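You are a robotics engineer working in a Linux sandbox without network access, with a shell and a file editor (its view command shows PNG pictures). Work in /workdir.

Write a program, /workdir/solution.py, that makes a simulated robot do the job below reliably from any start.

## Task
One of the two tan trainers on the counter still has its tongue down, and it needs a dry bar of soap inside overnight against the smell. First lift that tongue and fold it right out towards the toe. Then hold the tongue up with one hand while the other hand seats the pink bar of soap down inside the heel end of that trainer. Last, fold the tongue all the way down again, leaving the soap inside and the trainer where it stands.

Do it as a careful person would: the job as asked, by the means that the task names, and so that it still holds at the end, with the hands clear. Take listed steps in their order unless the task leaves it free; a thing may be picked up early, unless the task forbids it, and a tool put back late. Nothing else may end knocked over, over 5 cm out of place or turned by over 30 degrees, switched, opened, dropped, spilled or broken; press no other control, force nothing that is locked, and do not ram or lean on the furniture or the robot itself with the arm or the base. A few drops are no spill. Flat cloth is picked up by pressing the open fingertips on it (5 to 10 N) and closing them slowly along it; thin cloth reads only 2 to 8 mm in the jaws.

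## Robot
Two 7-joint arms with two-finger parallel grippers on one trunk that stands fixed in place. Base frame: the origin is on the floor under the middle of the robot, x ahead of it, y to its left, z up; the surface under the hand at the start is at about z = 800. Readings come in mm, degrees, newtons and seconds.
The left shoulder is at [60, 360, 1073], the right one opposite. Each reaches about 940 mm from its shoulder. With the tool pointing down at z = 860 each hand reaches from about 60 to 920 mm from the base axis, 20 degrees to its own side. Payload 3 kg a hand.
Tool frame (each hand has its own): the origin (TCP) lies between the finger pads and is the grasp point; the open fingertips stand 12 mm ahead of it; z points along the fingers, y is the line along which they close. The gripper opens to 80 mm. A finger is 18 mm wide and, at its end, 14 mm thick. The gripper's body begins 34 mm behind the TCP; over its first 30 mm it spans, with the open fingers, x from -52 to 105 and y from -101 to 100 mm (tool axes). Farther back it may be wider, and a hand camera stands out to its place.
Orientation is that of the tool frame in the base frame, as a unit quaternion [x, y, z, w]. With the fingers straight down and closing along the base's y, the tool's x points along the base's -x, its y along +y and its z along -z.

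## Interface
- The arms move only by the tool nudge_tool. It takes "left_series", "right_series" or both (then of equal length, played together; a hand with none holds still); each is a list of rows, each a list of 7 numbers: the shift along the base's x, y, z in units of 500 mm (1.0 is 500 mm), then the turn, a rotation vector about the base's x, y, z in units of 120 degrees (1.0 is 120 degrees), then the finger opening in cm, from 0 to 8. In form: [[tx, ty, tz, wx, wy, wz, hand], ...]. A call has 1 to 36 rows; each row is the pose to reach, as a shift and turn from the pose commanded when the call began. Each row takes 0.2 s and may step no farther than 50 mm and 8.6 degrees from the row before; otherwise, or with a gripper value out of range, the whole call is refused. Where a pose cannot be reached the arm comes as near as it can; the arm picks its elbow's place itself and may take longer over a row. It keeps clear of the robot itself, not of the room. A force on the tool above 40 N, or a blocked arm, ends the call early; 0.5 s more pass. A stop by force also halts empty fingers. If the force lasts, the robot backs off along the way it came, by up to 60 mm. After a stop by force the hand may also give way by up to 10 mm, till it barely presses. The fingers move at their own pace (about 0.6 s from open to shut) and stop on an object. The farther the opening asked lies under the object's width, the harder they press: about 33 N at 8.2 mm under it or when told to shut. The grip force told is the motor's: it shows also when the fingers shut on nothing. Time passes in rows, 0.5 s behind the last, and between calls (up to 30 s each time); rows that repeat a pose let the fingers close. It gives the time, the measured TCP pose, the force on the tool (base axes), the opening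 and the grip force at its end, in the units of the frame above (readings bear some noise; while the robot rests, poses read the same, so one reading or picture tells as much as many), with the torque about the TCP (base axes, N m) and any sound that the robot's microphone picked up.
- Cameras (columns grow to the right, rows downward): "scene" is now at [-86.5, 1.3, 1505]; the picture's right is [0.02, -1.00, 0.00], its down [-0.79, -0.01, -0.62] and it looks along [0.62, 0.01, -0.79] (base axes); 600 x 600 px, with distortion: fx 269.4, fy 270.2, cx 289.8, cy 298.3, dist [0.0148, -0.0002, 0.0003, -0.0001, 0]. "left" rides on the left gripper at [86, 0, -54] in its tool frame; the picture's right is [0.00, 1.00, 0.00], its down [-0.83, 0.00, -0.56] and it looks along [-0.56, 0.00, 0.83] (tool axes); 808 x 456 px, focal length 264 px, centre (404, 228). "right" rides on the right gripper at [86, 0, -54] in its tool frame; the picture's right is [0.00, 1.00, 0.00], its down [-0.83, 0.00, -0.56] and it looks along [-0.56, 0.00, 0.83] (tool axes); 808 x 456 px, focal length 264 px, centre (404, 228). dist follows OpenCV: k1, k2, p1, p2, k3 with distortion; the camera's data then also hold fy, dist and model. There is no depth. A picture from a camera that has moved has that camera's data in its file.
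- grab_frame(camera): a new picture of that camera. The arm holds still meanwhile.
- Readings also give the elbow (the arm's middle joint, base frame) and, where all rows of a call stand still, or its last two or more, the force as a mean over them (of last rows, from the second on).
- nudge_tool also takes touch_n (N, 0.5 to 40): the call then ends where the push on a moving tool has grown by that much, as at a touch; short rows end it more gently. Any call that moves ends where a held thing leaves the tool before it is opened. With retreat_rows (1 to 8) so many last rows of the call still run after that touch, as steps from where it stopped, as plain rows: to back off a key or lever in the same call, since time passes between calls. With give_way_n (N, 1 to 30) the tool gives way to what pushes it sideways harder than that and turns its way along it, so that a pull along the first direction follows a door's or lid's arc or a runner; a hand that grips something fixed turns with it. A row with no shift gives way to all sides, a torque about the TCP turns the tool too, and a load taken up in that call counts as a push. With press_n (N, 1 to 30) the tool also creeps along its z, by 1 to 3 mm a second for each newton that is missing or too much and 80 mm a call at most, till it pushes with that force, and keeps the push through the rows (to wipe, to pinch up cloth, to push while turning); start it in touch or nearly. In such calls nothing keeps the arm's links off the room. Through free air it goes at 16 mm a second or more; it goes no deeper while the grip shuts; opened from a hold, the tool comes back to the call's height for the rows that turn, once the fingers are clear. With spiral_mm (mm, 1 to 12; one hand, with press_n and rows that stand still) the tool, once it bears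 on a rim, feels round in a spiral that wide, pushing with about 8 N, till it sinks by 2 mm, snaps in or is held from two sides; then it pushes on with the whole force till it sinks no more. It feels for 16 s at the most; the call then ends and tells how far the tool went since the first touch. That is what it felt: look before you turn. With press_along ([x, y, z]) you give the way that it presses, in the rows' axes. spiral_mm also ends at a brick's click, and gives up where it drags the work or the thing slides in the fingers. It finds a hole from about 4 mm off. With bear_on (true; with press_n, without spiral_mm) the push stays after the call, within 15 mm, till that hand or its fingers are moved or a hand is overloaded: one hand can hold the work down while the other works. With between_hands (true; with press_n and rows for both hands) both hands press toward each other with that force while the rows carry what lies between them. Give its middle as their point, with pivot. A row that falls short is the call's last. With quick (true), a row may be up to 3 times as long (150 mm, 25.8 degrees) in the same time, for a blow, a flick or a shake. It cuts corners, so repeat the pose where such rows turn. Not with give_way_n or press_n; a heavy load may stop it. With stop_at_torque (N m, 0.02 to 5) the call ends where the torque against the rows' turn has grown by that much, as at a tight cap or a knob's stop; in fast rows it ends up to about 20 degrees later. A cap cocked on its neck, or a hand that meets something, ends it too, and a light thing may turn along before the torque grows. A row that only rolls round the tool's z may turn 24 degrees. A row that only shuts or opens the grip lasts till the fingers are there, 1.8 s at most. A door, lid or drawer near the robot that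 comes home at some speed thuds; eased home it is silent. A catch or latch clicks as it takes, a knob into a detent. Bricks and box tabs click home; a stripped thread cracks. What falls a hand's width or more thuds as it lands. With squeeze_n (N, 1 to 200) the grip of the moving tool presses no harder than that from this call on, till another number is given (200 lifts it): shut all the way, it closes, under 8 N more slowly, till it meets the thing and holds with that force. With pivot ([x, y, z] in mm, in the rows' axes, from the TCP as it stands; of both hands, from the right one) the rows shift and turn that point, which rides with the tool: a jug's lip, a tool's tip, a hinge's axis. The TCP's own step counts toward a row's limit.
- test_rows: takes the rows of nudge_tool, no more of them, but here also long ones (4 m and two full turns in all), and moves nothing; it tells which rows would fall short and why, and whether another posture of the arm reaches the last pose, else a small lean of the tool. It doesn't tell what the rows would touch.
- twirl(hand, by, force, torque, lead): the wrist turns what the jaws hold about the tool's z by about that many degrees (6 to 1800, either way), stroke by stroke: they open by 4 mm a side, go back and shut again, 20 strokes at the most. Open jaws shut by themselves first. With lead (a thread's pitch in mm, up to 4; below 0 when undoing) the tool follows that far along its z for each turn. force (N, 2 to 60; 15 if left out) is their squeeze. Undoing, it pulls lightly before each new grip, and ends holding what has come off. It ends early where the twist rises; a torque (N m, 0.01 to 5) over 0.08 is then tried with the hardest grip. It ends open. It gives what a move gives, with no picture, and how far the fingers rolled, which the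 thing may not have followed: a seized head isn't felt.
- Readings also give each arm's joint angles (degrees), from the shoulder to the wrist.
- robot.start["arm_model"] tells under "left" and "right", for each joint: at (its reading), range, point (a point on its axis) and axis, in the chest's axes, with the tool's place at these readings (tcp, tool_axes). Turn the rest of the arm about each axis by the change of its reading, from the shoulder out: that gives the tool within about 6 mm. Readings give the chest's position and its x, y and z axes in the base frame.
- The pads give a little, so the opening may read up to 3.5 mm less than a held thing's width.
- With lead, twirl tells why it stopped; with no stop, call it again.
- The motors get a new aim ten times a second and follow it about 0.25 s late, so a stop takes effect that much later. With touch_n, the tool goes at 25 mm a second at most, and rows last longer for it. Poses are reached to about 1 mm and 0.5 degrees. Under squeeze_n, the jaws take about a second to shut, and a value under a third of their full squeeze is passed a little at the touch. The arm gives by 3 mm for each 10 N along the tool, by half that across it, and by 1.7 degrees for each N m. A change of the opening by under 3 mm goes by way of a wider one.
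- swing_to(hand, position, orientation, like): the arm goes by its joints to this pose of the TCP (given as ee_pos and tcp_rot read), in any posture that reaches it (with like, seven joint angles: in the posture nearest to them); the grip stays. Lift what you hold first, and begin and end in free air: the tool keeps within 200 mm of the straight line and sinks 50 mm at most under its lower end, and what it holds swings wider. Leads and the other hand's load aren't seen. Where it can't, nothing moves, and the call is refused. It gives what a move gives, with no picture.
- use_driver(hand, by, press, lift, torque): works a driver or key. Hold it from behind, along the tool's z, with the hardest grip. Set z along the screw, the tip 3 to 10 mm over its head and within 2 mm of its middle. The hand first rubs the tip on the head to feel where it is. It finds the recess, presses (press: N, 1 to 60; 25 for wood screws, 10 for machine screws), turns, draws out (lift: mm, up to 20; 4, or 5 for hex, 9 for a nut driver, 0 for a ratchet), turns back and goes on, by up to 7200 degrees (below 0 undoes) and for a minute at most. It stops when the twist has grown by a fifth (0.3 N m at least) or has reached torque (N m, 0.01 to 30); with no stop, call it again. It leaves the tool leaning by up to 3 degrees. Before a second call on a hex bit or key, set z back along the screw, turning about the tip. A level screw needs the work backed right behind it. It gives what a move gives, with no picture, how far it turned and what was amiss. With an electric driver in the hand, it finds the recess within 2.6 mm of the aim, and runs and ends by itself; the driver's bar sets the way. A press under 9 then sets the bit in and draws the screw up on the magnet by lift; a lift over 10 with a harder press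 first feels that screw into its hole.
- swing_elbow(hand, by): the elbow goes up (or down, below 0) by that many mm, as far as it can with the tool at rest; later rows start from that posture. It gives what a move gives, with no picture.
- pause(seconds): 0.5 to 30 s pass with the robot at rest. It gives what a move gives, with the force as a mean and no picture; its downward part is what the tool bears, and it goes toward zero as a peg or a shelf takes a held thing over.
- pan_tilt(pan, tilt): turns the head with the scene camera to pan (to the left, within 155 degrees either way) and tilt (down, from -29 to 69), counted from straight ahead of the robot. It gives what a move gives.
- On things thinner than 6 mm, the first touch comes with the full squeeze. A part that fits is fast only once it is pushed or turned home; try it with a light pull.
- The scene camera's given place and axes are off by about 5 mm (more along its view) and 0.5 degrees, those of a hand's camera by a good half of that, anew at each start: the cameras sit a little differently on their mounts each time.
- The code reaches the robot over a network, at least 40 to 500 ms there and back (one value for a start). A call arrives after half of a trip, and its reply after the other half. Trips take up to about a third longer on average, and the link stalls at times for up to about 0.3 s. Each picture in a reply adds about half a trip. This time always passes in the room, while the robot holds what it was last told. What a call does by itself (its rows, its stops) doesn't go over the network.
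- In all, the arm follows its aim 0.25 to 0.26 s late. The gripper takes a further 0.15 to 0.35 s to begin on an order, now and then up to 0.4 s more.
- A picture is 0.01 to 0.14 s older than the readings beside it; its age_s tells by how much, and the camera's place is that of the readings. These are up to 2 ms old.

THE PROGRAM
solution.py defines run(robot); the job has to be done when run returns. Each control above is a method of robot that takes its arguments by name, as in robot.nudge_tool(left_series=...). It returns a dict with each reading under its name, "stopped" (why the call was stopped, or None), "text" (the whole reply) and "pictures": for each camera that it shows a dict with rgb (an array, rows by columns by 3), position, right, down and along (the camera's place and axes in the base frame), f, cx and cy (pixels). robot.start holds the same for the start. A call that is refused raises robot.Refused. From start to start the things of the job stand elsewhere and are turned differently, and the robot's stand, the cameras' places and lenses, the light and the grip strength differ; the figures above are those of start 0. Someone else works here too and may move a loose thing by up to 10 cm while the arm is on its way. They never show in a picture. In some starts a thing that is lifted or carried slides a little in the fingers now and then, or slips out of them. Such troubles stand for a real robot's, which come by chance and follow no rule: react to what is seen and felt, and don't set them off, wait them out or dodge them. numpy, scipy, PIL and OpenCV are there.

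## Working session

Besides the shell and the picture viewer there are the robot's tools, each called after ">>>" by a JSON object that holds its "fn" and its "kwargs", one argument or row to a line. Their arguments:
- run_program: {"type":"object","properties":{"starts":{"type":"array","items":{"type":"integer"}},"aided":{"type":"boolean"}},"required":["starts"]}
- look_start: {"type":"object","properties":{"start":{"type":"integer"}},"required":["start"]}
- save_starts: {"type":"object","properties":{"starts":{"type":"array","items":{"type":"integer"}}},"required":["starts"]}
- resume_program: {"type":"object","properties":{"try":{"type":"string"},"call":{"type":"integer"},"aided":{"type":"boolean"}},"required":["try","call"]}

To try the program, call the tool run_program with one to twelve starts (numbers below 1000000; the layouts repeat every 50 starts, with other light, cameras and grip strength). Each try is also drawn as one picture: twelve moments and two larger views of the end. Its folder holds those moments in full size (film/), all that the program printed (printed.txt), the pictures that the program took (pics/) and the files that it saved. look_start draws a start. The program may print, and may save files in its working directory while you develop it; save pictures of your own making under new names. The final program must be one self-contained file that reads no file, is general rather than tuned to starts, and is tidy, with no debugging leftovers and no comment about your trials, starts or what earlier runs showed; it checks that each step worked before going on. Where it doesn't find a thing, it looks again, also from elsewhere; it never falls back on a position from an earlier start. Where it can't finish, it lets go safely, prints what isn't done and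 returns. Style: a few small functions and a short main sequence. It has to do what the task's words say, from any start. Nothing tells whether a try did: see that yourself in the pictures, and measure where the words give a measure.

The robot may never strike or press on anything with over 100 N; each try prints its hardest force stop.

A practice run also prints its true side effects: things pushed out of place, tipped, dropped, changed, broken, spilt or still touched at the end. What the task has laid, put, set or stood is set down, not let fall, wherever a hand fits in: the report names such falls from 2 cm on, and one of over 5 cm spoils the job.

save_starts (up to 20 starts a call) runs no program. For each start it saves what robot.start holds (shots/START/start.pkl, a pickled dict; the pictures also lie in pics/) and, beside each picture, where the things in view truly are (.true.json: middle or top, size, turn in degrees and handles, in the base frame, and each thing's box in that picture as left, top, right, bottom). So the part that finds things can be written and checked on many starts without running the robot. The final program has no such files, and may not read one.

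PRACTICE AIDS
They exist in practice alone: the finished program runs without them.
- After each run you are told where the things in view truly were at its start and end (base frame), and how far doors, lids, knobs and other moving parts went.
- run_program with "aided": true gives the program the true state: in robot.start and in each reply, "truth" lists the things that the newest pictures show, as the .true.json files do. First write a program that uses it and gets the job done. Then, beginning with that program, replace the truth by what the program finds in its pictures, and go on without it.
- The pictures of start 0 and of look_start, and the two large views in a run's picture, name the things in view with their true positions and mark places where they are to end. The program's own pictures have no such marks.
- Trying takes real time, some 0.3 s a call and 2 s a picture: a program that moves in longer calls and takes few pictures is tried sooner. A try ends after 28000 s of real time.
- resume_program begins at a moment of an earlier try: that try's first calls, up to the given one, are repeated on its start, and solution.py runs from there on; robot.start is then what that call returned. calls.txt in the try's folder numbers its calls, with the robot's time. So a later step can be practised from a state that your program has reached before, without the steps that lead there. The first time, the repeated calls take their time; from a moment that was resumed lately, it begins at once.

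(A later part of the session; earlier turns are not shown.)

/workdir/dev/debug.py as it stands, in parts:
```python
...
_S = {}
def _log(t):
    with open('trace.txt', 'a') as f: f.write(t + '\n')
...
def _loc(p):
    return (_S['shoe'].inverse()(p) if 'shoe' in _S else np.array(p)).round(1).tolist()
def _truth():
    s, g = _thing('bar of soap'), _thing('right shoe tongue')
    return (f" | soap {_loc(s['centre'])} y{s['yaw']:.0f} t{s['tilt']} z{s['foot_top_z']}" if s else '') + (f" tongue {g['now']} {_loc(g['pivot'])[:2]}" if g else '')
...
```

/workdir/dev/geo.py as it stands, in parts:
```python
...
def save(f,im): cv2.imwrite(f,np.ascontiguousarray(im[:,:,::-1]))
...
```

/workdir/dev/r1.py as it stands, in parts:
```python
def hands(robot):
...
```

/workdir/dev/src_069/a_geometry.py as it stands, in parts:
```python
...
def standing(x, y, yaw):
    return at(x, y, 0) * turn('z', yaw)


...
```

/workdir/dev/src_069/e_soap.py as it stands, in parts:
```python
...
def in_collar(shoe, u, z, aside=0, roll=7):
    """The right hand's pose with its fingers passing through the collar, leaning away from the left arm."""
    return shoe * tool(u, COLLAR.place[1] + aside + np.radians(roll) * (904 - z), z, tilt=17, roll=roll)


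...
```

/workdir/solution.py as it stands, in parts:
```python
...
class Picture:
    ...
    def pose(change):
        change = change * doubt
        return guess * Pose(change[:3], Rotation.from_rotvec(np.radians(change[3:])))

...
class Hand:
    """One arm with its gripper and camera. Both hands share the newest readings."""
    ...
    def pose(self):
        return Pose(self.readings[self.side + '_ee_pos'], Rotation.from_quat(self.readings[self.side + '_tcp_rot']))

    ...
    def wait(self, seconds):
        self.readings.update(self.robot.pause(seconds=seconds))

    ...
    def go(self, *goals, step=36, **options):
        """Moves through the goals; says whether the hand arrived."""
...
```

```bash
cd /workdir && cat build.sh; ls src dev | head -120; cat src/*debug* 2>/dev/null | head -80
```

```text
#!/bin/sh
# build.sh [debug]
cd /workdir; cat src/*.py > solution.py; [ "$1" = debug ] && cat dev/debug.py >> solution.py; python -m py_compile solution.py && echo built
dev:
behind.py
cam1.py
cases.py
clear.py
coarse.py
debug.py
dragclear.py
drops.py
e1.py
e10.py
e11.py
e12.py
e13.py
e14.py
e15.py
e16.py
e17.py
e18.py
e19.py
e2.py
e20.py
e3.py
e4.py
e5.py
e6.py
e7.py
e8.py
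e9.py
edge.py
ex.sh
facedown.py
first_full.py
follow.py
g1.py
geo.py
goal.py
hand_over.py
ho2.py
ho3.py
ho4.py
kin.py
last.py
lib.py
losetongue.py
m.png
m0.png
m1.png
mover.py
onedge.py
pads.py
pads2.py
pads3.py
parkclear.py
pics.py
pink.py
probe.py
r1.py
r2.py
shoe1.py
shoe2.py
slip.py
soap1.py
soap2.py
src_035
src_041
src_047
src_054
src_061
src_069
t1.py
t2.py
t3.py
t4.py
t5.py
tr.sh
truth.py
ts.sh

src:
a_geometry.py
b_vision.py
c_hand.py
d_tongue.py
e_soap.py
f_main.py
```

```bash
cd /workdir; cat dev/pics.py; cat dev/facedown.py; cat dev/debug.py; python - <<'E'
from PIL import Image
names=['133_scene','136_left','146_left','147_right','160_left','170_right','228_left','229_left']
W=Image.new('RGB',(808*2,456*4))
for i,n in enumerate(names):
    im=Image.open(f'/workdir/runs/069_start823/pics/{n}.png').convert('RGB')
    if 'scene' in n: im=im.crop((150,130,450,330)).resize((684,456))
    W.paste(im,((i%2)*808,(i//2)*456))
W.save('/tmp/s823.png')
E
```

```text
import sys,json,glob,numpy as np
from PIL import Image
exec(''.join(open(f'/workdir/src/{n}.py').read() for n in ('a_geometry','b_vision','c_hand','d_tongue','e_soap')))
np.set_printoptions(suppress=True,precision=0)
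def load(p):
    d=json.load(open(p[:-4]+'.json')); d['rgb']=np.array(Image.open(p).convert('RGB')); return d
def sheet(run,names,out='/tmp/sheet.png',cols=3,w=420):
    T=[]
    for n in names:
        p=glob.glob(f'/workdir/runs/{run}/pics/{n}*.png')[0]; d=load(p); im=d['rgb']
        if 'scene' in p: im=im[170:330,230:514]
        im=cv2.resize(im,(w,w*456//808),interpolation=cv2.INTER_CUBIC); cv2.putText(im,p.split('/')[-1][:-4],(3,14),0,.5,(255,255,0)); T.append(im)
    while len(T)%cols: T.append(T[0]*0)
    Image.fromarray(np.vstack([np.hstack(T[i:i+cols]) for i in range(0,len(T),cols)])).save(out)
def soaps(run):
    for p in sorted(glob.glob(f'/workdir/runs/{run}/pics/*.png')):
        P=Picture(load(p)); o=pink_outline(P)
        if o is None: continue
        s=soap_on_counter(P); print(p.split('/')[-1][:-4], s and (s.place[:2].round().tolist(),round(s.yaw)), end='; ')

# ---- always tip the soap to the left; stop after seating
def shows_lettering(*a): return False
_work = work_at_heel
def work_at_heel(*a):
    try: _work(*a)
    except Failed as e: _log(f'FAILED {e}')
    raise KeyboardInterrupt
_run = run
def run(robot):
    try: _run(robot)
    except KeyboardInterrupt: pass


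# ---- development tracing
np.set_printoptions(suppress=True, linewidth=200, precision=1)
_S = {}
def _log(t):
    with open('trace.txt', 'a') as f: f.write(t + '\n')
def _thing(name):
    for t in _S['readings'].get('truth', []):
        if t['name'] == name: return t
def _pp(p):
    return None if p is None else f"{p.place.round(1).tolist()} yaw {p.yaw:.1f}"
def _loc(p):
    return (_S['shoe'].inverse()(p) if 'shoe' in _S else np.array(p)).round(1).tolist()
def _truth():
    s, g = _thing('bar of soap'), _thing('right shoe tongue')
    return (f" | soap {_loc(s['centre'])} y{s['yaw']:.0f} t{s['tilt']} z{s['foot_top_z']}" if s else '') + (f" tongue {g['now']} {_loc(g['pivot'])[:2]}" if g else '')
def _wrap(name, show, owner=None):
    f = getattr(owner, name) if owner else globals()[name]
    def g(*a, **k):
        try: r = f(*a, **k)
        except Exception as e:
            _log(f"  {name} RAISED {type(e).__name__} {e}"); raise
        t = show(r, *a, **k)
        if t is not None: _log(f"{_S['readings']['t']:5.0f} {name} {t}")
        return r
    setattr(owner, name, g) if owner else globals().__setitem__(name, g)
_init = Hand.__init__
def _i(self, robot, side, readings):
    _S['readings'] = readings; _S[side] = self; _init(self, robot, side, readings)
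Hand.__init__ = _i
def _ft(r, p, g):
    if r: _S['shoe'] = r[0]
    return (f"{_pp(r[0])} angle {r[1]}" if r else 'None') + _truth()
_wrap('fit_trainer', _ft)
def _fs(r, ps, g, d):
    e = g.inverse() * r[0]
    return f"{_loc(r[0].place)} yaw {r[0].yaw:.0f} misfit {r[1]:.1f} vs guess {e.place} {e.rotation.as_rotvec(degrees=True)}" + _truth()
_wrap('fit_soap', _fs)
_wrap('feel', lambda r, h, goal, **k: f"{h.side} {r} at {_loc(h.pose.place)} off {h.pose.place - goal.place} F {h.force} w {h.width}" + _truth(), Hand)
_wrap('grip', lambda r, h, o, **k: f"{h.side} {o} -> {h.width}", Hand)
_wrap('soap_in_trainer', lambda r, *a: f"{r if r is None else round(r, 1)}" + _truth())
_wrap('go', lambda r, h, *g, **k: (f"{h.side} {r} at {_loc(h.pose.place)} goal {_loc(g[-1].place)} rot {np.degrees((h.pose.rotation * g[-1].rotation.inv()).magnitude()):.1f} F {h.force} w {h.width} stop {h.readings['stopped']} {'' if h.readings['stopped'] or r else ''}" + _truth()) if (not r and 'touch_n' not in k) or 'press_n' in k else None, Hand)
_wrap('pick_grip', lambda r, l, s, sh: None if r else 'None for ' + _pp(s))

for _n in ('pick_soap', 'hand_over', 'hold_tongue', 'lower_soap', 'lay_flat', 'drag_soap', 'close_tongue', 'open_tongue'): _wrap(_n, lambda r, *a, **k: 'done' + _truth())
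_wrap('lift_elbow', lambda r, h: f"{h.side} {h.readings[h.side + '_elbow']} {np.round(h.readings[h.side + '_joint angles']).astype(int).tolist()} {h.readings['stopped']}", Hand)
for _n in ('let_go', 'set_down', 'draw_back'): _wrap(_n, lambda r, *a, **k: 'done' + _truth())
_wrap('shows_lettering', lambda r, *a: str(r) + _truth())
_go = Hand.go
def _g(h, *g, **k):
    r = _go(h, *g, **k)
    s = h.readings['stopped']
    if s and 'as much as was asked' not in s and 'touch_n' in k: _log(f"{h.readings['t']:5.0f} STOP {h.side} at {_loc(h.pose.place)} {s} F {h.force}" + _truth())
    return r
Hand.go = _g
_g2 = Hand.go
def _gw(h, *g, **k):
    r = _g2(h, *g, **k)
    L = _S.get('left')
    if L is not None and L.load == 'tongue':
        if abs(L.width - _S.get('lw', 0)) > 1.5:
            _S['lw'] = L.width
            _log(f"{h.readings['t']:5.0f} LEFTW {L.width} F {L.force} after {h.side} to {_loc(h.pose.place)} {list(k)}" + _truth())
    else: _S['lw'] = 0
    return r
Hand.go = _gw
_wrap('swing', lambda r, h, *a: f"{h.side} -> {np.round(h.readings[h.side + '_joint angles']).astype(int).tolist()} {h.readings['stopped']}", Hand)
```

View /tmp/s823.png

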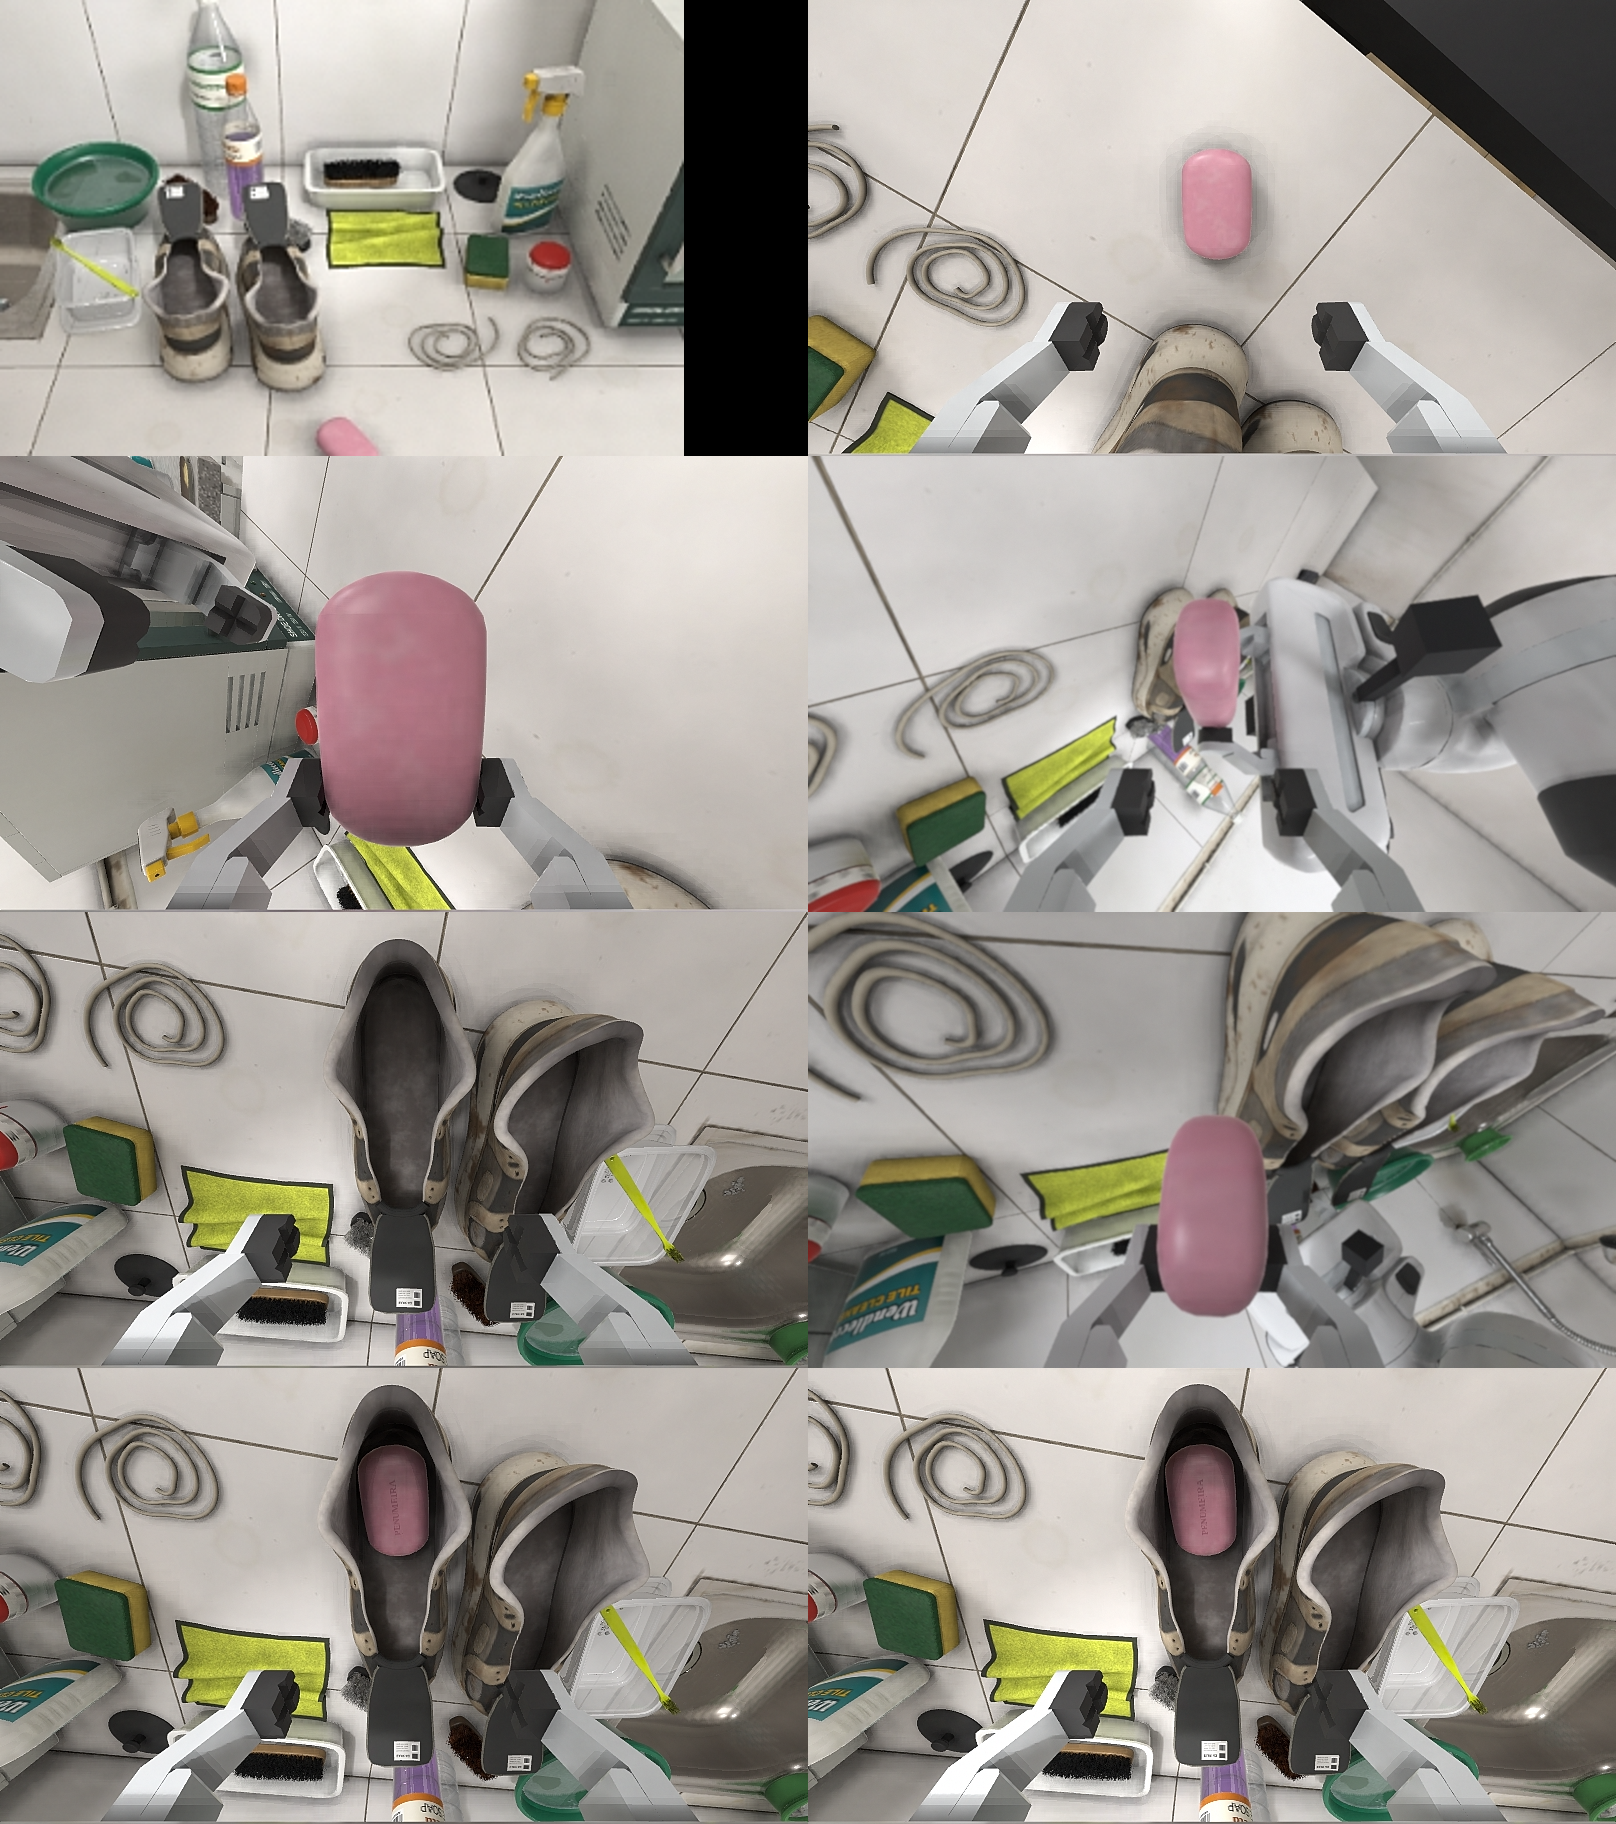

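```bash
cd /workdir && python - <<'E'
import glob,re
for run in ['069_start823','069_start820','069_start849','069_start804','069_start814','069_start800','062_start700']:
    L=[l.split() for l in open(f'runs/{run}/calls.txt') if l[0].isdigit()]
    T=[(int(l[0]),float(l[1]),l[3]) for l in L]
    # last grab before the long stretch with no picture
    gi=[i for i,t in enumerate(T) if t[2]=='grab_frame']
    a,b=max(zip(gi,gi[1:]),key=lambda p:p[1]-p[0])
    print(run,a,' '.join(f"{T[i][2][0]}{T[i][1]-T[i-1][1]:.1f}" for i in range(a+1,b)))
E
ls runs | grep -E '^060'; cat dev/ts.sh; grep -n -A14 "hold_tongue done" runs/060_start54/trace.txt | cut -c1-260
```

```text
069_start823 139 n2.6 p1.2 n2.7 p1.1 n6.4 p1.2 n1.2 p1.2 n5.7 p1.7 n1.5 n1.0 p1.2 n2.5 p1.1 n1.2 p1.2 n1.2 p1.2 n2.2 p1.2 n6.1 n1.0 n1.2 p1.1 n4.5 p1.2 n1.2 p1.1 n3.3 n1.0 n1.5 p1.2 n4.4 p1.2 n1.2 p1.1 p1.2 n4.7 n1.3 p1.6 n1.1 n1.3 s0.9 n3.9 s1.0 n1.0 s1.0 n3.1 s1.6 n3.3
069_start820 69 n2.9 p1.4 n2.8 p1.3 n6.2 p1.3 n1.3 p1.3 n1.5 p1.8 n1.6 n1.5 p1.3 n2.7 p1.3 n1.3 p1.3 n1.4 p1.3 n2.5 p1.3 n6.2 n1.2 n1.2 p1.4 n4.6 p1.3 n1.3 p1.3 n3.4 n1.2 n1.7 p1.3 n4.6 p1.3 n1.3 p1.3 p1.3 n4.8 n1.4 p1.8 n1.4 n1.4 s1.2 n4.4 s1.1 n1.2 s1.2 n3.4 s1.7 n3.6
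069_start849 169 n2.7 p1.2 n2.9 p1.1 n6.3 p1.2 n1.1 p1.2 n5.7 p1.7 n1.5 n1.6 p1.2 n2.5 p1.2 n1.3 p1.1 n1.3 p1.2 n2.4 p1.2 n1.1 p1.4 n6.1 n1.1 n1.0 p1.2 n3.5 p1.1 n2.1 p1.2 n1.1 p1.2 n3.3 n1.1 n1.5 p1.1 n4.7 p1.1 n1.2 p1.2 p1.2 n4.7 n1.2 p1.7 n1.1 n1.3 s1.5 n3.6 s1.0 n1.1 s1.0 n2.5 s0.9 n3.9
069_start804 95 n2.8 p1.4 n3.1 p1.4 n6.2 p1.4 n1.5 p1.4 n1.5 p2.0 n1.7 n1.6 p1.4 n2.8 p1.5 n1.4 p1.4 n1.3 p1.4 n2.3 p1.4 n1.3 p1.4 n6.2 n1.4 n1.3 p1.4 n4.8 p1.4 n1.5 p1.3 n1.4 p1.3 n3.5 n1.3 n1.7 p1.4 n4.6 p1.4 n1.4 p1.4 p1.5 n4.8 n1.4 p1.9 n1.3 n1.5 s1.6 n3.7 s1.1 n1.3 s1.2 n3.5 s1.6 n3.3
069_start814 113 n3.7 p1.4 n4.0 p1.4 n6.2 p1.4 n1.6 p1.5 n1.3 p1.5 n1.8 p1.9 n1.8 n1.7 p1.4 n2.7 p1.4 n1.5 p1.5 n1.5 p1.5 n2.6 p1.5 n1.3 p1.6 n6.3 n1.3 n1.4 p1.5 n4.8 p1.5 n1.4 p1.4 n3.6 n1.4 n1.7 p1.5 n4.8 p1.4 n1.5 p1.5 p1.5 n5.0 n1.6 p1.9 n1.4 n1.5 s1.3 n4.5 s1.3 n1.4 s1.3 n3.5 s1.7 n3.8
069_start800 67 n2.5 p1.1 n2.6 p1.1 n5.6 p1.1 n1.2 p1.1 n1.3 p1.6 n2.0 n1.3 p1.1 n2.5 p1.0 n1.2 p1.0 n1.0 p1.1 n2.0 p1.1 n1.0 p1.1 n6.0 n1.0 n0.9 p1.2 n3.1 p1.1 n2.2 p1.1 n3.4 n1.0 n1.4 p1.0 n4.3 p1.1 n1.0 p1.1 p1.1 n4.7 n1.2 p1.6 n0.9 n1.2 s0.9 n3.8 s0.9 n1.0 s0.8 n3.0 s1.1 n3.2
062_start700 441 n2.6 p1.2 n2.9 p1.2 n6.2 p1.2 n1.3 p1.2 n5.6 p1.7 n1.5 n1.1 p1.1 n2.5 p1.2 n1.1 p1.2 n1.2 p1.2 n2.4 p1.2 n1.2 p1.1 n6.1 n1.1 n1.0 p1.2 n3.5 p1.2 n2.2 p1.1 n1.2 p1.1 n3.3 n1.0 n1.5 p1.2 n4.5 p1.2 n1.1 p1.2 p1.2 n4.7 n1.2 p1.7 n1.1 n1.2 s1.0 n4.1 s1.2 n1.1 s0.9 n3.1 s1.3 n4.1
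060_start50
060_start54
060_start55
060_start60
060_start81
060_start99
#!/bin/sh
# compact trace: ts.sh run_start [pattern] [width]
grep -v 'lift_elbow' /workdir/runs/$1/trace.txt | grep -E "${2:-.}" | sed -E 's/ off \[[^]]*\]//; s/ F \[[^]]*\]//; s/ goal \[[^]]*\] rot [0-9.]*//; s/ z\[[0-9., ]*\]//; s/\.0\b//g; s/ stop None//; s/ vs guess \[[^]]*\] \[[^]]*\]//; s/; the commanded pose is now the measured one//; s/([0-9])\.[0-9]+/\1/g; s/, /,/g; s/  */ /g' | cut -c1-${3:-150}
31:  115 hold_tongue done | soap [-271.3, -175.9, 988.0] y32 t40 z[958.0, 1019.0] tongue 151.0 [-1.0, -0.5]
32-  117 LEFTW 65.5 F [ 0.8 -0.2  0. ] after right to [-150.4, -120.9, 974.4] ['step'] | soap [-153.7, -116.3, 961.0] y16 t64 z[922.0, 1000.0] tongue 150.9 [-1.0, -0.5]
33-  117 fit_soap [-151.0, -116.2, 956.9] yaw 16 misfit 1.8 vs guess [ 1.8  2.2 -0.9] [ 2.9 -0.8  5.2] | soap [-153.7, -116.3, 961.0] y16 t64 z[922.0, 1000.0] tongue 150.9 [-1.0, -0.5]
34-  124 feel right True at [-141.4, -2.0, 949.6] off [-0.9 -0.7 -0.4] F [ 0.4 -0.3 -0.4] w 27.9 | soap [-146.0, -2.1, 936.0] y12 t84 z[896.0, 976.0] tongue 151.0 [-1.0, -0.5]
35-  135 feel right False at [-139.5, -4.0, 885.6] off [0.9 0.2 9.6] F [ 1.7 -1.6  0.2] w 27.9 | soap [-143.3, -4.6, 872.0] y12 t84 z[832.0, 912.0] tongue 151.0 [-1.0, -0.5]
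36-  143 lower_soap done | soap [-144.5, -5.4, 864.0] y10 t84 z[831.0, 897.0] tongue 151.0 [-2.0, -0.4]
37-  152 feel right False at [-141.4, -3.4, 907.5] off [ 1.2 -4.1 35.5] F [-1.1 -0.1  1.2] w 3.7 | soap [-142.5, -5.7, 864.0] y10 t84 z[829.0, 898.0] tongue 150.9 [-0.8, 0.5]
38-  160 feel right False at [-142.2, -19.2, 905.6] off [ 0.6 -5.1 33.6] F [-0.6  0.2 -0.8] w 3.7 | soap [-142.5, -5.7, 864.0] y10 t84 z[830.0, 898.0] tongue 150.8 [-0.8, 0.5]
39-  167 go right True at [-139.3, 15.3, 896.6] goal [-142.0, 13.8, 905.6] rot 0.3 F [0.6 0.1 0.4] w 3.7 stop None  | soap [-139.5, 7.0, 857.0] y14 t141 z[824.0, 891.0] tongue 150.8 [-0.8, 0.5]
40-  178 feel right False at [-136.6, 5.9, 880.5] off [ 0.7 -1.9  8.5] F [-0.7  0.   0.6] w 3.7 | soap [-135.7, 5.4, 850.0] y13 t172 z[829.0, 871.0] tongue 150.8 [-0.8, 0.5]
41-  181 go right True at [-145.7, -0.8, 879.5] goal [-149.0, -2.1, 880.5] rot 0.5 F [2.6 0.  7.2] w 3.9 stop None  | soap [-136.8, 4.5, 850.0] y13 t168 z[826.0, 874.0] tongue 150.8 [-0.8, 0.5]
42-  193 feel right False at [-142.3, 0.3, 880.1] off [-0.2 -0.6  8.1] F [0.  1.1 1.7] w 4.0 | soap [-137.0, 3.5, 850.0] y13 t168 z[826.0, 874.0] tongue 150.8 [-0.8, 0.5]
43-  193 lay_flat done | soap [-137.0, 3.5, 850.0] y13 t168 z[826.0, 874.0] tongue 150.8 [-0.8, 0.5]
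```

```bash
cd /workdir; cat > dev/release.py <<'E'

_so = Hand.set_opening
def _state(h):
    r = h.readings
    return f"{r['t']:.1f} at {_loc(h.pose.place)} F {h.force} w {h.width} j {np.round(r[h.side + '_joint angles']).astype(int).tolist()} elbow {r[h.side + '_elbow']}" + _truth()
def _so2(h, opening, squeeze=200):
    if opening == 33:
        _log('BEFORE ' + _state(h))
        h.opening, h.load = opening, None
        h.go(h.pose, squeeze_n=squeeze)
        _log('OPENED ' + _state(h))
        _log('TEXT ' + h.readings['text'][:700].replace('\n', ' / '))
        h.wait(1)
        _log('WAITED ' + _state(h))
    else:
        _so(h, opening, squeeze)
Hand.set_opening = _so2
E
cat src/*.py dev/debug.py dev/release.py dev/facedown.py > solution.py; python -m py_compile solution.py
```

```text
(no output)
```

>>> {"fn": "run_program", "kwargs": {
  "starts": [23,54,0],
  "aided": true
}}

```text
start 23: the program ran to its end; ended at 254 s after 131 calls; force stops 0; side effects: soap bar tipped; shoe right tongue is still touched; soap bar is still touched; picture: runs/070_start23/film.png
truly, at the start (base frame, mm): right shoe tongue middle [652.0, 64.0, 904.0], turned to -0.0 degrees (shut 0.0, open 160.0); bar of soap middle [472.0, -214.0, 815.0], turned 122.0 degrees; inside of the right trainer top [645.0, 61.0, 836.0], turned 8.0 degrees; toothbrush middle [688.0, 338.0, 863.0], turned 51.0 degrees; tile cleaner bottle trigger middle [847.0, -306.0, 1025.0], turned to -0.0 degrees (shut 0.0, open 20.0); left shoe tongue middle [786.0, 214.0, 892.0], turned to 159.7 degrees (shut 0.0, open 160.0); shoelace middle [583.0, -191.0, 802.0]; bottle cap middle [904.0, 126.0, 1028.0], turned -140.0 degrees; left tan trainer middle [661.0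, 192.0, 861.0], turned 10.0 degrees; clear plastic box middle [697.0, 336.0, 830.0], turned -78.0 degrees; spray switch middle [799.0, 637.0, 1125.0], turned to -0.0 degrees (shut 0.0, open 22.0); shoelace middle [582.0, -336.0, 802.0]; dial middle [720.0, -350.0, 848.0], turned to 0.0 degrees (shut 0.0, open 355.0); spray head middle [819.0, 633.0, 1105.0], turned to 0.0 degrees (shut -25.0, open 30.0); dryer door middle [596.0, -606.0, 1022.0], turned to 0.0 degrees (shut 0.0, open 115.0); clear lid middle [696.0, 341.0, 802.0], turned -78.0 degrees
truly, at the end (base frame, mm): right shoe tongue middle [770.0, 81.0, 900.0], turned to 152.6 degrees (shut 0.0, open 160.0); inside of the right trainer top [646.0, 59.0, 836.0], turned 9.0 degrees; right tan trainer middle [645.0, 61.0, 861.0], turned 9.0 degrees; soft white brush middle [832.0, 72.0, 818.0], turned -122.0 degrees; shoe soap bottle middle [904.0, 126.0, 916.0], turned -140.0 degrees; left shoe tongue middle [786.0, 214.0, 892.0], turned to 159.7 degrees (shut 0.0, open 160.0); left tan trainer middle [661.0, 192.0, 861.0], turned 10.0 degrees; horsehair brush middle [914.0, 223.0, 819.0], turned -137.0 degrees; big water bottle middle [992.0, 167.0, 961.0], turned -125.0 degrees; yellow-green cloth middle [832.0, -108.0, 806.0]; shoelace middle [583.0, -191.0, 802.0]; stiff black brush middle [990.0, -75.0, 821.0], turned -87.0 degrees; white brush tray middle [968.0, -95.0, 823.0], turned 0.0 degrees; toothbrush middle [688.0, 338.0, 863.0], turned 51.0 degrees; clear plastic box middle [697.0, 336.0, 830.0], turned -78.0 degrees; clear lid middle [696.0, 341.0, 802.0], turned -78.0 degrees
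truly, parts that move: right shoe tongue turns from 0 (shut) to 160 (open) degrees: -0 at the start, -0 to 160 on the way, 152.6 at the end; tile cleaner bottle trigger turns from 0 (shut) to 20 (open) degrees: -0 at the start, -0 to -0 on the way, -0 at the end; left shoe tongue turns from 0 (shut) to 160 (open) degrees: 159.7 at the start, 159.7 to 159.7 on the way, 159.7 at the end; spray switch turns from 0 (shut) to 22 (open) degrees: -0 at the start, -0 to -0 on the way, -0 at the end; dial turns from 0 (shut) to 355 (open) degrees: 0 at the start, 0 to 0 on the way, 0 at the end; spray head turns from -25 (shut) to 30 (open) degrees: 0 at the start, 0 to 0 on the way, 0 at the end; dryer door turns from 0 (shut) to 115 (open) degrees: 0 at the start, 0 to 0 on the way, 0 at the end

start 54: the program ran to its end; ended at 196 s after 109 calls; force stops 0; side effects: soap bar tipped; shoe right tongue is still touched; soap bar is still touched; picture: runs/070_start54/film.png
truly, at the start (base frame, mm): right shoe tongue middle [602.0, 114.0, 904.0], turned to -0.0 degrees (shut 0.0, open 160.0); bar of soap middle [334.0, -31.0, 815.0], turned -32.0 degrees; inside of the right trainer top [595.0, 111.0, 836.0], turned 8.0 degrees; tile cleaner bottle trigger middle [797.0, -256.0, 1025.0], turned to -0.0 degrees (shut 0.0, open 20.0); shoelace middle [533.0, -141.0, 802.0]; dial middle [670.0, -300.0, 848.0], turned to 0.0 degrees (shut 0.0, open 355.0); toothbrush middle [638.0, 388.0, 863.0], turned 51.0 degrees; sponge middle [700.0, -215.0, 816.0]; left shoe tongue middle [736.0, 264.0, 892.0], turned to 159.7 degrees (shut 0.0, open 160.0); tile cleaner bottle middle [810.0, -290.0, 935.0], turned -70.0 degrees; spray switch middle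 [749.0, 687.0, 1125.0], turned to -0.0 degrees (shut 0.0, open 22.0); kitchen timer middle [670.0, -300.0, 817.0], turned -100.0 degrees; bottle cap middle [854.0, 176.0, 1028.0], turned -140.0 degrees; shoelace middle [532.0, -286.0, 802.0]; left tan trainer middle [611.0, 242.0, 861.0], turned 10.0 degrees; clear plastic box middle [647.0, 386.0, 830.0], turned -78.0 degrees
truly, at the end (base frame, mm): right shoe tongue middle [719.0, 134.0, 900.0], turned to 152.3 degrees (shut 0.0, open 160.0); inside of the right trainer top [595.0, 112.0, 836.0], turned 9.0 degrees; right tan trainer middle [594.0, 113.0, 861.0], turned 9.0 degrees; soft white brush middle [782.0, 122.0, 818.0], turned -122.0 degrees; shoe soap bottle middle [854.0, 176.0, 916.0], turned -140.0 degrees; left shoe tongue middle [736.0, 264.0, 892.0], turned to 159.7 degrees (shut 0.0, open 160.0); left tan trainer middle [611.0, 242.0, 861.0], turned 10.0 degrees; horsehair brush middle [864.0, 273.0, 819.0], turned -137.0 degrees; big water bottle middle [942.0, 217.0, 961.0], turned -125.0 degrees; yellow-green cloth middle [782.0, -58.0, 806.0]; shoelace middle [533.0, -141.0, 802.0]; stiff black brush middle [940.0, -25.0, 821.0], turned -87.0 degrees; white brush tray middle [918.0, -45.0, 823.0], turned 0.0 degrees; toothbrush middle [638.0, 388.0, 863.0], turned 51.0 degrees; clear plastic box middle [647.0, 386.0, 830.0], turned -78.0 degrees; clear lid middle [646.0, 391.0, 802.0], turned -78.0 degrees
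truly, parts that move: right shoe tongue turns from 0 (shut) to 160 (open) degrees: -0 at the start, -0 to 159.8 on the way, 152.3 at the end; tile cleaner bottle trigger turns from 0 (shut) to 20 (open) degrees: -0 at the start, -0 to -0 on the way, -0 at the end; dial turns from 0 (shut) to 355 (open) degrees: 0 at the start, 0 to 0 on the way, 0 at the end; left shoe tongue turns from 0 (shut) to 160 (open) degrees: 159.7 at the start, 159.7 to 159.7 on the way, 159.7 at the end; spray switch turns from 0 (shut) to 22 (open) degrees: -0 at the start, -0 to -0 on the way, -0 at the end; dryer door turns from 0 (shut) to 115 (open) degrees: 0 at the start, 0 to 0 on the way, 0 at the end; dryer heat knob turns from 0 (shut) to 90 (open) degrees: 0 at the start, 0 to 0 on the way, 0 at the end

start 0: the program ran to its end; ended at 190 s after 109 calls; force stops 0; side effects: soap bar tipped; shoe right tongue is still touched; soap bar is still touched; picture: runs/070_start0/film.png
truly, at the start (base frame, mm): right shoe tongue middle [652.0, 64.0, 904.0], turned to -0.0 degrees (shut 0.0, open 160.0); bar of soap middle [370.0, -86.0, 815.0], turned -7.0 degrees; inside of the right trainer top [645.0, 61.0, 836.0], turned 8.0 degrees; tile cleaner bottle trigger middle [847.0, -306.0, 1025.0], turned to -0.0 degrees (shut 0.0, open 20.0); toothbrush middle [688.0, 338.0, 863.0], turned 51.0 degrees; clear plastic box middle [697.0, 336.0, 830.0], turned -78.0 degrees; left tan trainer middle [661.0, 192.0, 861.0], turned 10.0 degrees; left shoe tongue middle [786.0, 214.0, 892.0], turned to 159.7 degrees (shut 0.0, open 160.0); clear lid middle [696.0, 341.0, 802.0], turned -78.0 degrees; spray head middle [819.0, 633.0, 1105.0], turned to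 0.0 degrees (shut -25.0, open 30.0); dial middle [720.0, -350.0, 848.0], turned to 0.0 degrees (shut 0.0, open 355.0); dryer door middle [596.0, -606.0, 1022.0], turned to 0.0 degrees (shut 0.0, open 115.0); tile cleaner bottle middle [860.0, -340.0, 935.0], turned -70.0 degrees; bottle cap middle [904.0, 126.0, 1028.0], turned -140.0 degrees; right tan trainer middle [644.0, 63.0, 861.0], turned 8.0 degrees; sponge middle [750.0, -265.0, 816.0]
truly, at the end (base frame, mm): right shoe tongue middle [770.0, 83.0, 901.0], turned to 151.0 degrees (shut 0.0, open 160.0); inside of the right trainer top [646.0, 63.0, 836.0], turned 8.0 degrees; right tan trainer middle [645.0, 64.0, 861.0], turned 8.0 degrees; soft white brush middle [832.0, 72.0, 818.0], turned -122.0 degrees; shoe soap bottle middle [904.0, 126.0, 916.0], turned -140.0 degrees; left shoe tongue middle [786.0, 214.0, 892.0], turned to 159.7 degrees (shut 0.0, open 160.0); left tan trainer middle [661.0, 192.0, 861.0], turned 10.0 degrees; horsehair brush middle [914.0, 223.0, 819.0], turned -137.0 degrees; big water bottle middle [992.0, 167.0, 961.0], turned -125.0 degrees; yellow-green cloth middle [832.0, -108.0, 806.0]; shoelace middle [583.0, -191.0, 802.0]; stiff black brush middle [990.0, -75.0, 821.0], turned -87.0 degrees; white brush tray middle [968.0, -95.0, 823.0], turned 0.0 degrees; toothbrush middle [688.0, 338.0, 863.0], turned 51.0 degrees; clear plastic box middle [697.0, 336.0, 830.0], turned -78.0 degrees; clear lid middle [696.0, 341.0, 802.0], turned -78.0 degrees
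truly, parts that move: right shoe tongue turns from 0 (shut) to 160 (open) degrees: -0 at the start, -0 to 159.1 on the way, 151 at the end; tile cleaner bottle trigger turns from 0 (shut) to 20 (open) degrees: -0 at the start, -0 to -0 on the way, -0 at the end; left shoe tongue turns from 0 (shut) to 160 (open) degrees: 159.7 at the start, 159.7 to 159.7 on the way, 159.7 at the end; spray head turns from -25 (shut) to 30 (open) degrees: 0 at the start, 0 to 0 on the way, 0 at the end; dial turns from 0 (shut) to 355 (open) degrees: 0 at the start, 0 to 0 on the way, 0 at the end; dryer door turns from 0 (shut) to 115 (open) degrees: 0 at the start, 0 to 0 on the way, 0 at the end
```

```bash
cd /workdir && for s in 23 54 0; do echo == $s; grep -A11 BEFORE runs/070_start$s/trace.txt | cut -c1-330 | head -7; done
```

```text
== 23
BEFORE 185.7 at [-140.5, -3.8, 885.7] F [-0.2  0.3  0. ] w 27.9 j [91, 44, -53, 112, 43, 33, 5] elbow [121.1, -103.5, 1267.4] | soap [-144.4, -4.0, 872.0] y-168 t93 z[832.0, 911.0] tongue 152.5 [-1.1, -1.2]
OPENED 191.6 at [-140.4, -3.8, 885.8] F [0.  0.3 1.3] w 28.2 j [91, 44, -54, 112, 43, 32, 5] elbow [122.4, -106.2, 1265.6] | soap [-144.4, -4.0, 872.0] y-168 t94 z[832.0, 911.0] tongue 152.5 [-1.1, -1.2]
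TEXT t: 191.6 / left_ee_pos: [797.5, 86.3, 910.1] / left_tcp_rot: [-0.072, 0.988, -0.134, -0.04] / left_wrist_force: [0.6, 0.2, 0.4] / left_mean force: [0.39, 0.65, 0.01] / left_moment: [-0.06, -0.04, -0.06] / left_gripper_width: 65.8 / left_grasp_force: 6.4 / left_joint angles: [5.4, 57.3, 20.7, 57.6, -1.4, 65.6, 25.6] / left_e
WAITED 193.4 at [-140.4, -3.8, 885.8] F [ 0.9 -0.4  1.2] w 28.2 j [91, 44, -54, 112, 43, 32, 5] elbow [122.4, -106.2, 1265.6] | soap [-144.4, -4.0, 872.0] y-168 t94 z[832.0, 911.0] tongue 152.5 [-1.1, -1.2]
  195 lower_soap done | soap [-144.4, -4.0, 864.0] y-170 t95 z[830.0, 897.0] tongue 152.8 [-1.1, -1.2]
  204 feel right False at [-143.4, -3.1, 907.3] off [-0.7 -4.2 35.3] F [ 0.  -0.2  0.8] w 3.8 | soap [-142.5, -4.3, 864.0] y-170 t95 z[829.0, 898.0] tongue 152.5 [-1.1, -1.2]
  214 feel right False at [-140.9, -18.0, 905.5] off [ 1.8 -3.7 33.5] F [0.2 0.1 0. ] w 3.9 | soap [-142.5, -4.3, 864.0] y-170 t95 z[830.0, 898.0] tongue 152.6 [-1.1, -1.2]
== 54
BEFORE 137.9 at [-140.2, -4.1, 885.7] F [-0.1  0.1 -0.1] w 27.9 j [86, 35, -40, 114, 20, 28, 27] elbow [131.2, -132.3, 1296.5] | soap [-144.3, -4.2, 873.0] y11 t86 z[834.0, 913.0] tongue 152.2 [0.2, 0.6]
OPENED 143.6 at [-140.1, -4.3, 885.9] F [ 0.9 -1.4  0.3] w 28.3 j [86, 35, -41, 114, 19, 28, 27] elbow [131.2, -132.3, 1296.5] | soap [-144.5, -5.2, 873.0] y11 t86 z[834.0, 913.0] tongue 152.2 [-0.8, 0.7]
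TEXT t: 143.6 / left_ee_pos: [747.4, 139.2, 911.3] / left_tcp_rot: [-0.071, 0.987, -0.137, -0.043] / left_wrist_force: [0.7, 1.1, 0.3] / left_mean force: [0.27, 0.24, 0.02] / left_moment: [-0.27, -0.08, -0.07] / left_gripper_width: 65.3 / left_grasp_force: 5.8 / left_joint angles: [1.8, 41.7, 16.4, 83.7, 6.8, 55.7, 18.6] / left_
WAITED 145.2 at [-140.1, -4.3, 885.9] F [-0.1 -0.5  1.2] w 28.3 j [86, 35, -41, 114, 19, 28, 27] elbow [131.2, -132.3, 1296.5] | soap [-144.5, -5.2, 873.0] y11 t86 z[834.0, 913.0] tongue 152.2 [-0.8, 0.7]
  147 lower_soap done | soap [-141.0, -2.7, 864.0] y11 t84 z[829.0, 898.0] tongue 152.3 [-0.8, 0.7]
  155 feel right False at [-141.7, -4.1, 907.2] off [ 1.1 -4.9 35.2] F [ 0.5 -0.4 -0.5] w 3.9 | soap [-141.0, -2.7, 863.0] y11 t84 z[829.0, 898.0] tongue 152.2 [-0.8, 0.7]
  163 feel right False at [-141.5, -18.1, 905.4] off [ 1.1 -3.9 33.4] F [ 0.  -0.2  0.3] w 3.9 | soap [-140.1, -2.8, 863.0] y11 t84 z[829.0, 897.0] tongue 152.2 [-0.8, 0.7]
== 0
BEFORE 131.9 at [-141.6, -3.9, 886.0] F [-0.4 -1.3  1.1] w 28.0 j [80, 36, -41, 113, 24, 28, 19] elbow [155.1, -134.4, 1289.3] | soap [-144.8, -4.1, 871.0] y11 t85 z[831.0, 911.0] tongue 150.9 [-0.9, 0.3]
OPENED 137.5 at [-141.6, -4.1, 886.2] F [-0.7 -2.   0.9] w 28.6 j [80, 36, -42, 113, 24, 28, 19] elbow [153.1, -135.5, 1289.1] | soap [-145.0, -5.1, 871.0] y11 t85 z[831.0, 911.0] tongue 151.0 [-0.9, 0.3]
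TEXT t: 137.5 / left_ee_pos: [796.6, 87.8, 914.4] / left_tcp_rot: [-0.06, 0.988, -0.135, -0.043] / left_wrist_force: [0.2, -0.1, 1.0] / left_mean force: [0.67, 0.23, -0.1] / left_moment: [-0.02, -0.03, -0.08] / left_gripper_width: 65.7 / left_grasp_force: 6.5 / left_joint angles: [3.2, 57.9, 24.7, 57.2, -4.8, 66.8, 25.6] / left_
WAITED 139.1 at [-141.6, -4.1, 886.2] F [ 0.2 -1.9  1. ] w 28.6 j [80, 36, -42, 113, 24, 28, 19] elbow [153.1, -135.5, 1289.1] | soap [-145.0, -5.1, 871.0] y11 t85 z[831.0, 911.0] tongue 151.0 [-0.9, 0.3]
  140 lower_soap done | soap [-144.7, -3.1, 864.0] y9 t84 z[830.0, 898.0] tongue 151.2 [-1.9, 0.4]
  151 feel right False at [-141.3, -3.5, 907.3] off [ 1.3 -4.3 35.3] F [ 0.3 -0.7  0.1] w 3.7 | soap [-143.7, -3.3, 864.0] y9 t84 z[830.0, 898.0] tongue 151.0 [-0.8, 1.3]
  159 feel right False at [-142.1, -17.2, 905.5] off [ 0.3 -3.1 33.5] F [-0.4  0.1  0.5] w 3.7 | soap [-143.7, -3.3, 864.0] y9 t84 z[830.0, 898.0] tongue 151.0 [-0.8, 1.3]
```

```bash
cd /workdir; cat dev/r1.py; echo ------; cat dev/r2.py; echo -----; cat dev/ex.sh; awk '$2>118 && $2<145' runs/070_start0/calls.txt; grep -E "fit_trainer|fit_soap" runs/070_start0/trace.txt | tail -4 | cut -c1-220; grep TEXT runs/070_start0/trace.txt | cut -c330-
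```

```text
def hands(robot):
    R = dict(robot.start); out = []
    for side in ('left', 'right'):
        h = Hand.__new__(Hand); h.robot, h.side, h.readings = robot, side, R; h.correction = Pose()
        h.opening = 80 if h.width > 75 else 0; out.append(h)
        h.load = None if h.opening else 'tongue' if h.width > 58 else 'soap width' if h.width > 40 else 'soap thickness'
    _S['readings'] = R
    return out
------

def run(robot):
    left, right = hands(robot)
    _S['left'], _S['right'] = left, right
    shoe, _ = inspect_trainer(left, standing(760, 73, 9))
    left.park()
    soap = find_soap(survey(robot, left, right))
    print(_loc(soap.place), soap.yaw)
    grip = pick_grip(left, soap, shoe)
    if grip:
        left.move(grip.raised(180), grip.raised(130))
        grip = pick_grip(left, soap_on_counter(left.look()), shoe)
        left.move(grip.raised(40))
        print(left.feel(grip), _loc(left.pose.place), _loc(grip.place), left.force, left.readings['left_moment'])
        left.look()
        robot.grab_frame(camera='scene')
        right.look()
        left.move(grip.raised(130))
-----
#!/bin/sh
cd /workdir; cat src/*.py dev/debug.py dev/r1.py dev/r2.py > solution.py
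70 118.5 s pause
71 121.3 s nudge_tool
72 122.4 s pause
73 128.6 s nudge_tool
74 129.6 s pause
75 130.8 s nudge_tool
76 131.9 s pause
77 137.5 s nudge_tool
78 139.1 s pause
79 140.5 s nudge_tool
80 142.0 s nudge_tool
81 143.1 s pause
   61 fit_soap [-372.4, -108.5, 843.5] yaw 117 misfit 7.6 vs guess [0.  4.6 6.3] [73.9 -0.   0. ] | soap [-360.9, -111.1, 815.0] y-7 t0 z[800.0, 830.0] tongue 150.6 [-1.2, -0.8]
   79 fit_soap [-318.7, -169.3, 989.4] yaw 31 misfit 1.4 vs guess [1.2 1.3 0.4] [-4.9  2.5  1.3] | soap [-320.7, -170.3, 991.0] y33 t41 z[961.0, 1021.0] tongue 150.6 [-1.2, -0.8]
   98 fit_trainer [711.9, 73.8, 0.0] yaw 7.8 angle 150 | soap [-319.2, -170.9, 990.0] y33 t40 z[960.0, 1019.0] tongue 150.6 [-1.0, -0.7]
  115 fit_soap [-149.5, -115.5, 955.4] yaw 14 misfit 1.1 vs guess [ 3.2  3.4 -0.7] [ 2.7 -0.7  5.5] | soap [-153.2, -116.0, 960.0] y15 t65 z[921.0, 1000.0] tongue 151.0 [-0.9, 0.3]
_elbow: [365.1, 307.0, 1178.4] / right_ee_pos: [572.2, 50.5, 886.2] / right_tcp_rot: [-0.071, 0.987, -0.009, 0.147] / right_wrist_force: [-0.7, -2.0, 0.9] / right_mean force: [0.24, -1.44, 0.67] / right_moment: [0.05, 0.02, 0.05] / right_gripper_width: 28.6 / right_grasp_force: 0.0 / right_joint angles: [80.4, 36.3, -41.5, 112.7, 23.5, 28.2, 19.3] / right_elbow: [153.1, -135.5, 1289.1] / right joints allow a tu
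```

```bash
cd /workdir && cat > dev/r2.py <<'E'

def run(robot):
    left, right = hands(robot)
    _S['left'], _S['right'] = left, right
    shoe = _S['shoe'] = standing(711.9, 73.8, 7.8)
    def say(tag):
        t = right.readings['text']
        print(tag, f"{right.readings['t']:.1f}", _loc(right.pose.place), 'F', right.force, 'M', right.readings['right_moment'], 'w', right.width, 'g', right.readings['right_grasp_force'], _truth())
    say('start')
    right.opening, right.load = 33, None
    right.go(right.pose, squeeze_n=200); say('open33')
    t = right.readings['text']; print(t[t.find('right_elbow'):][:900])
    for z in (888, 891, 894, 897, 900, 905, 915):
        right.go(in_collar(shoe, -142, z, roll=-2)); say(f'z{z}')
E
sh dev/ex.sh
```

```text
(no output)
```

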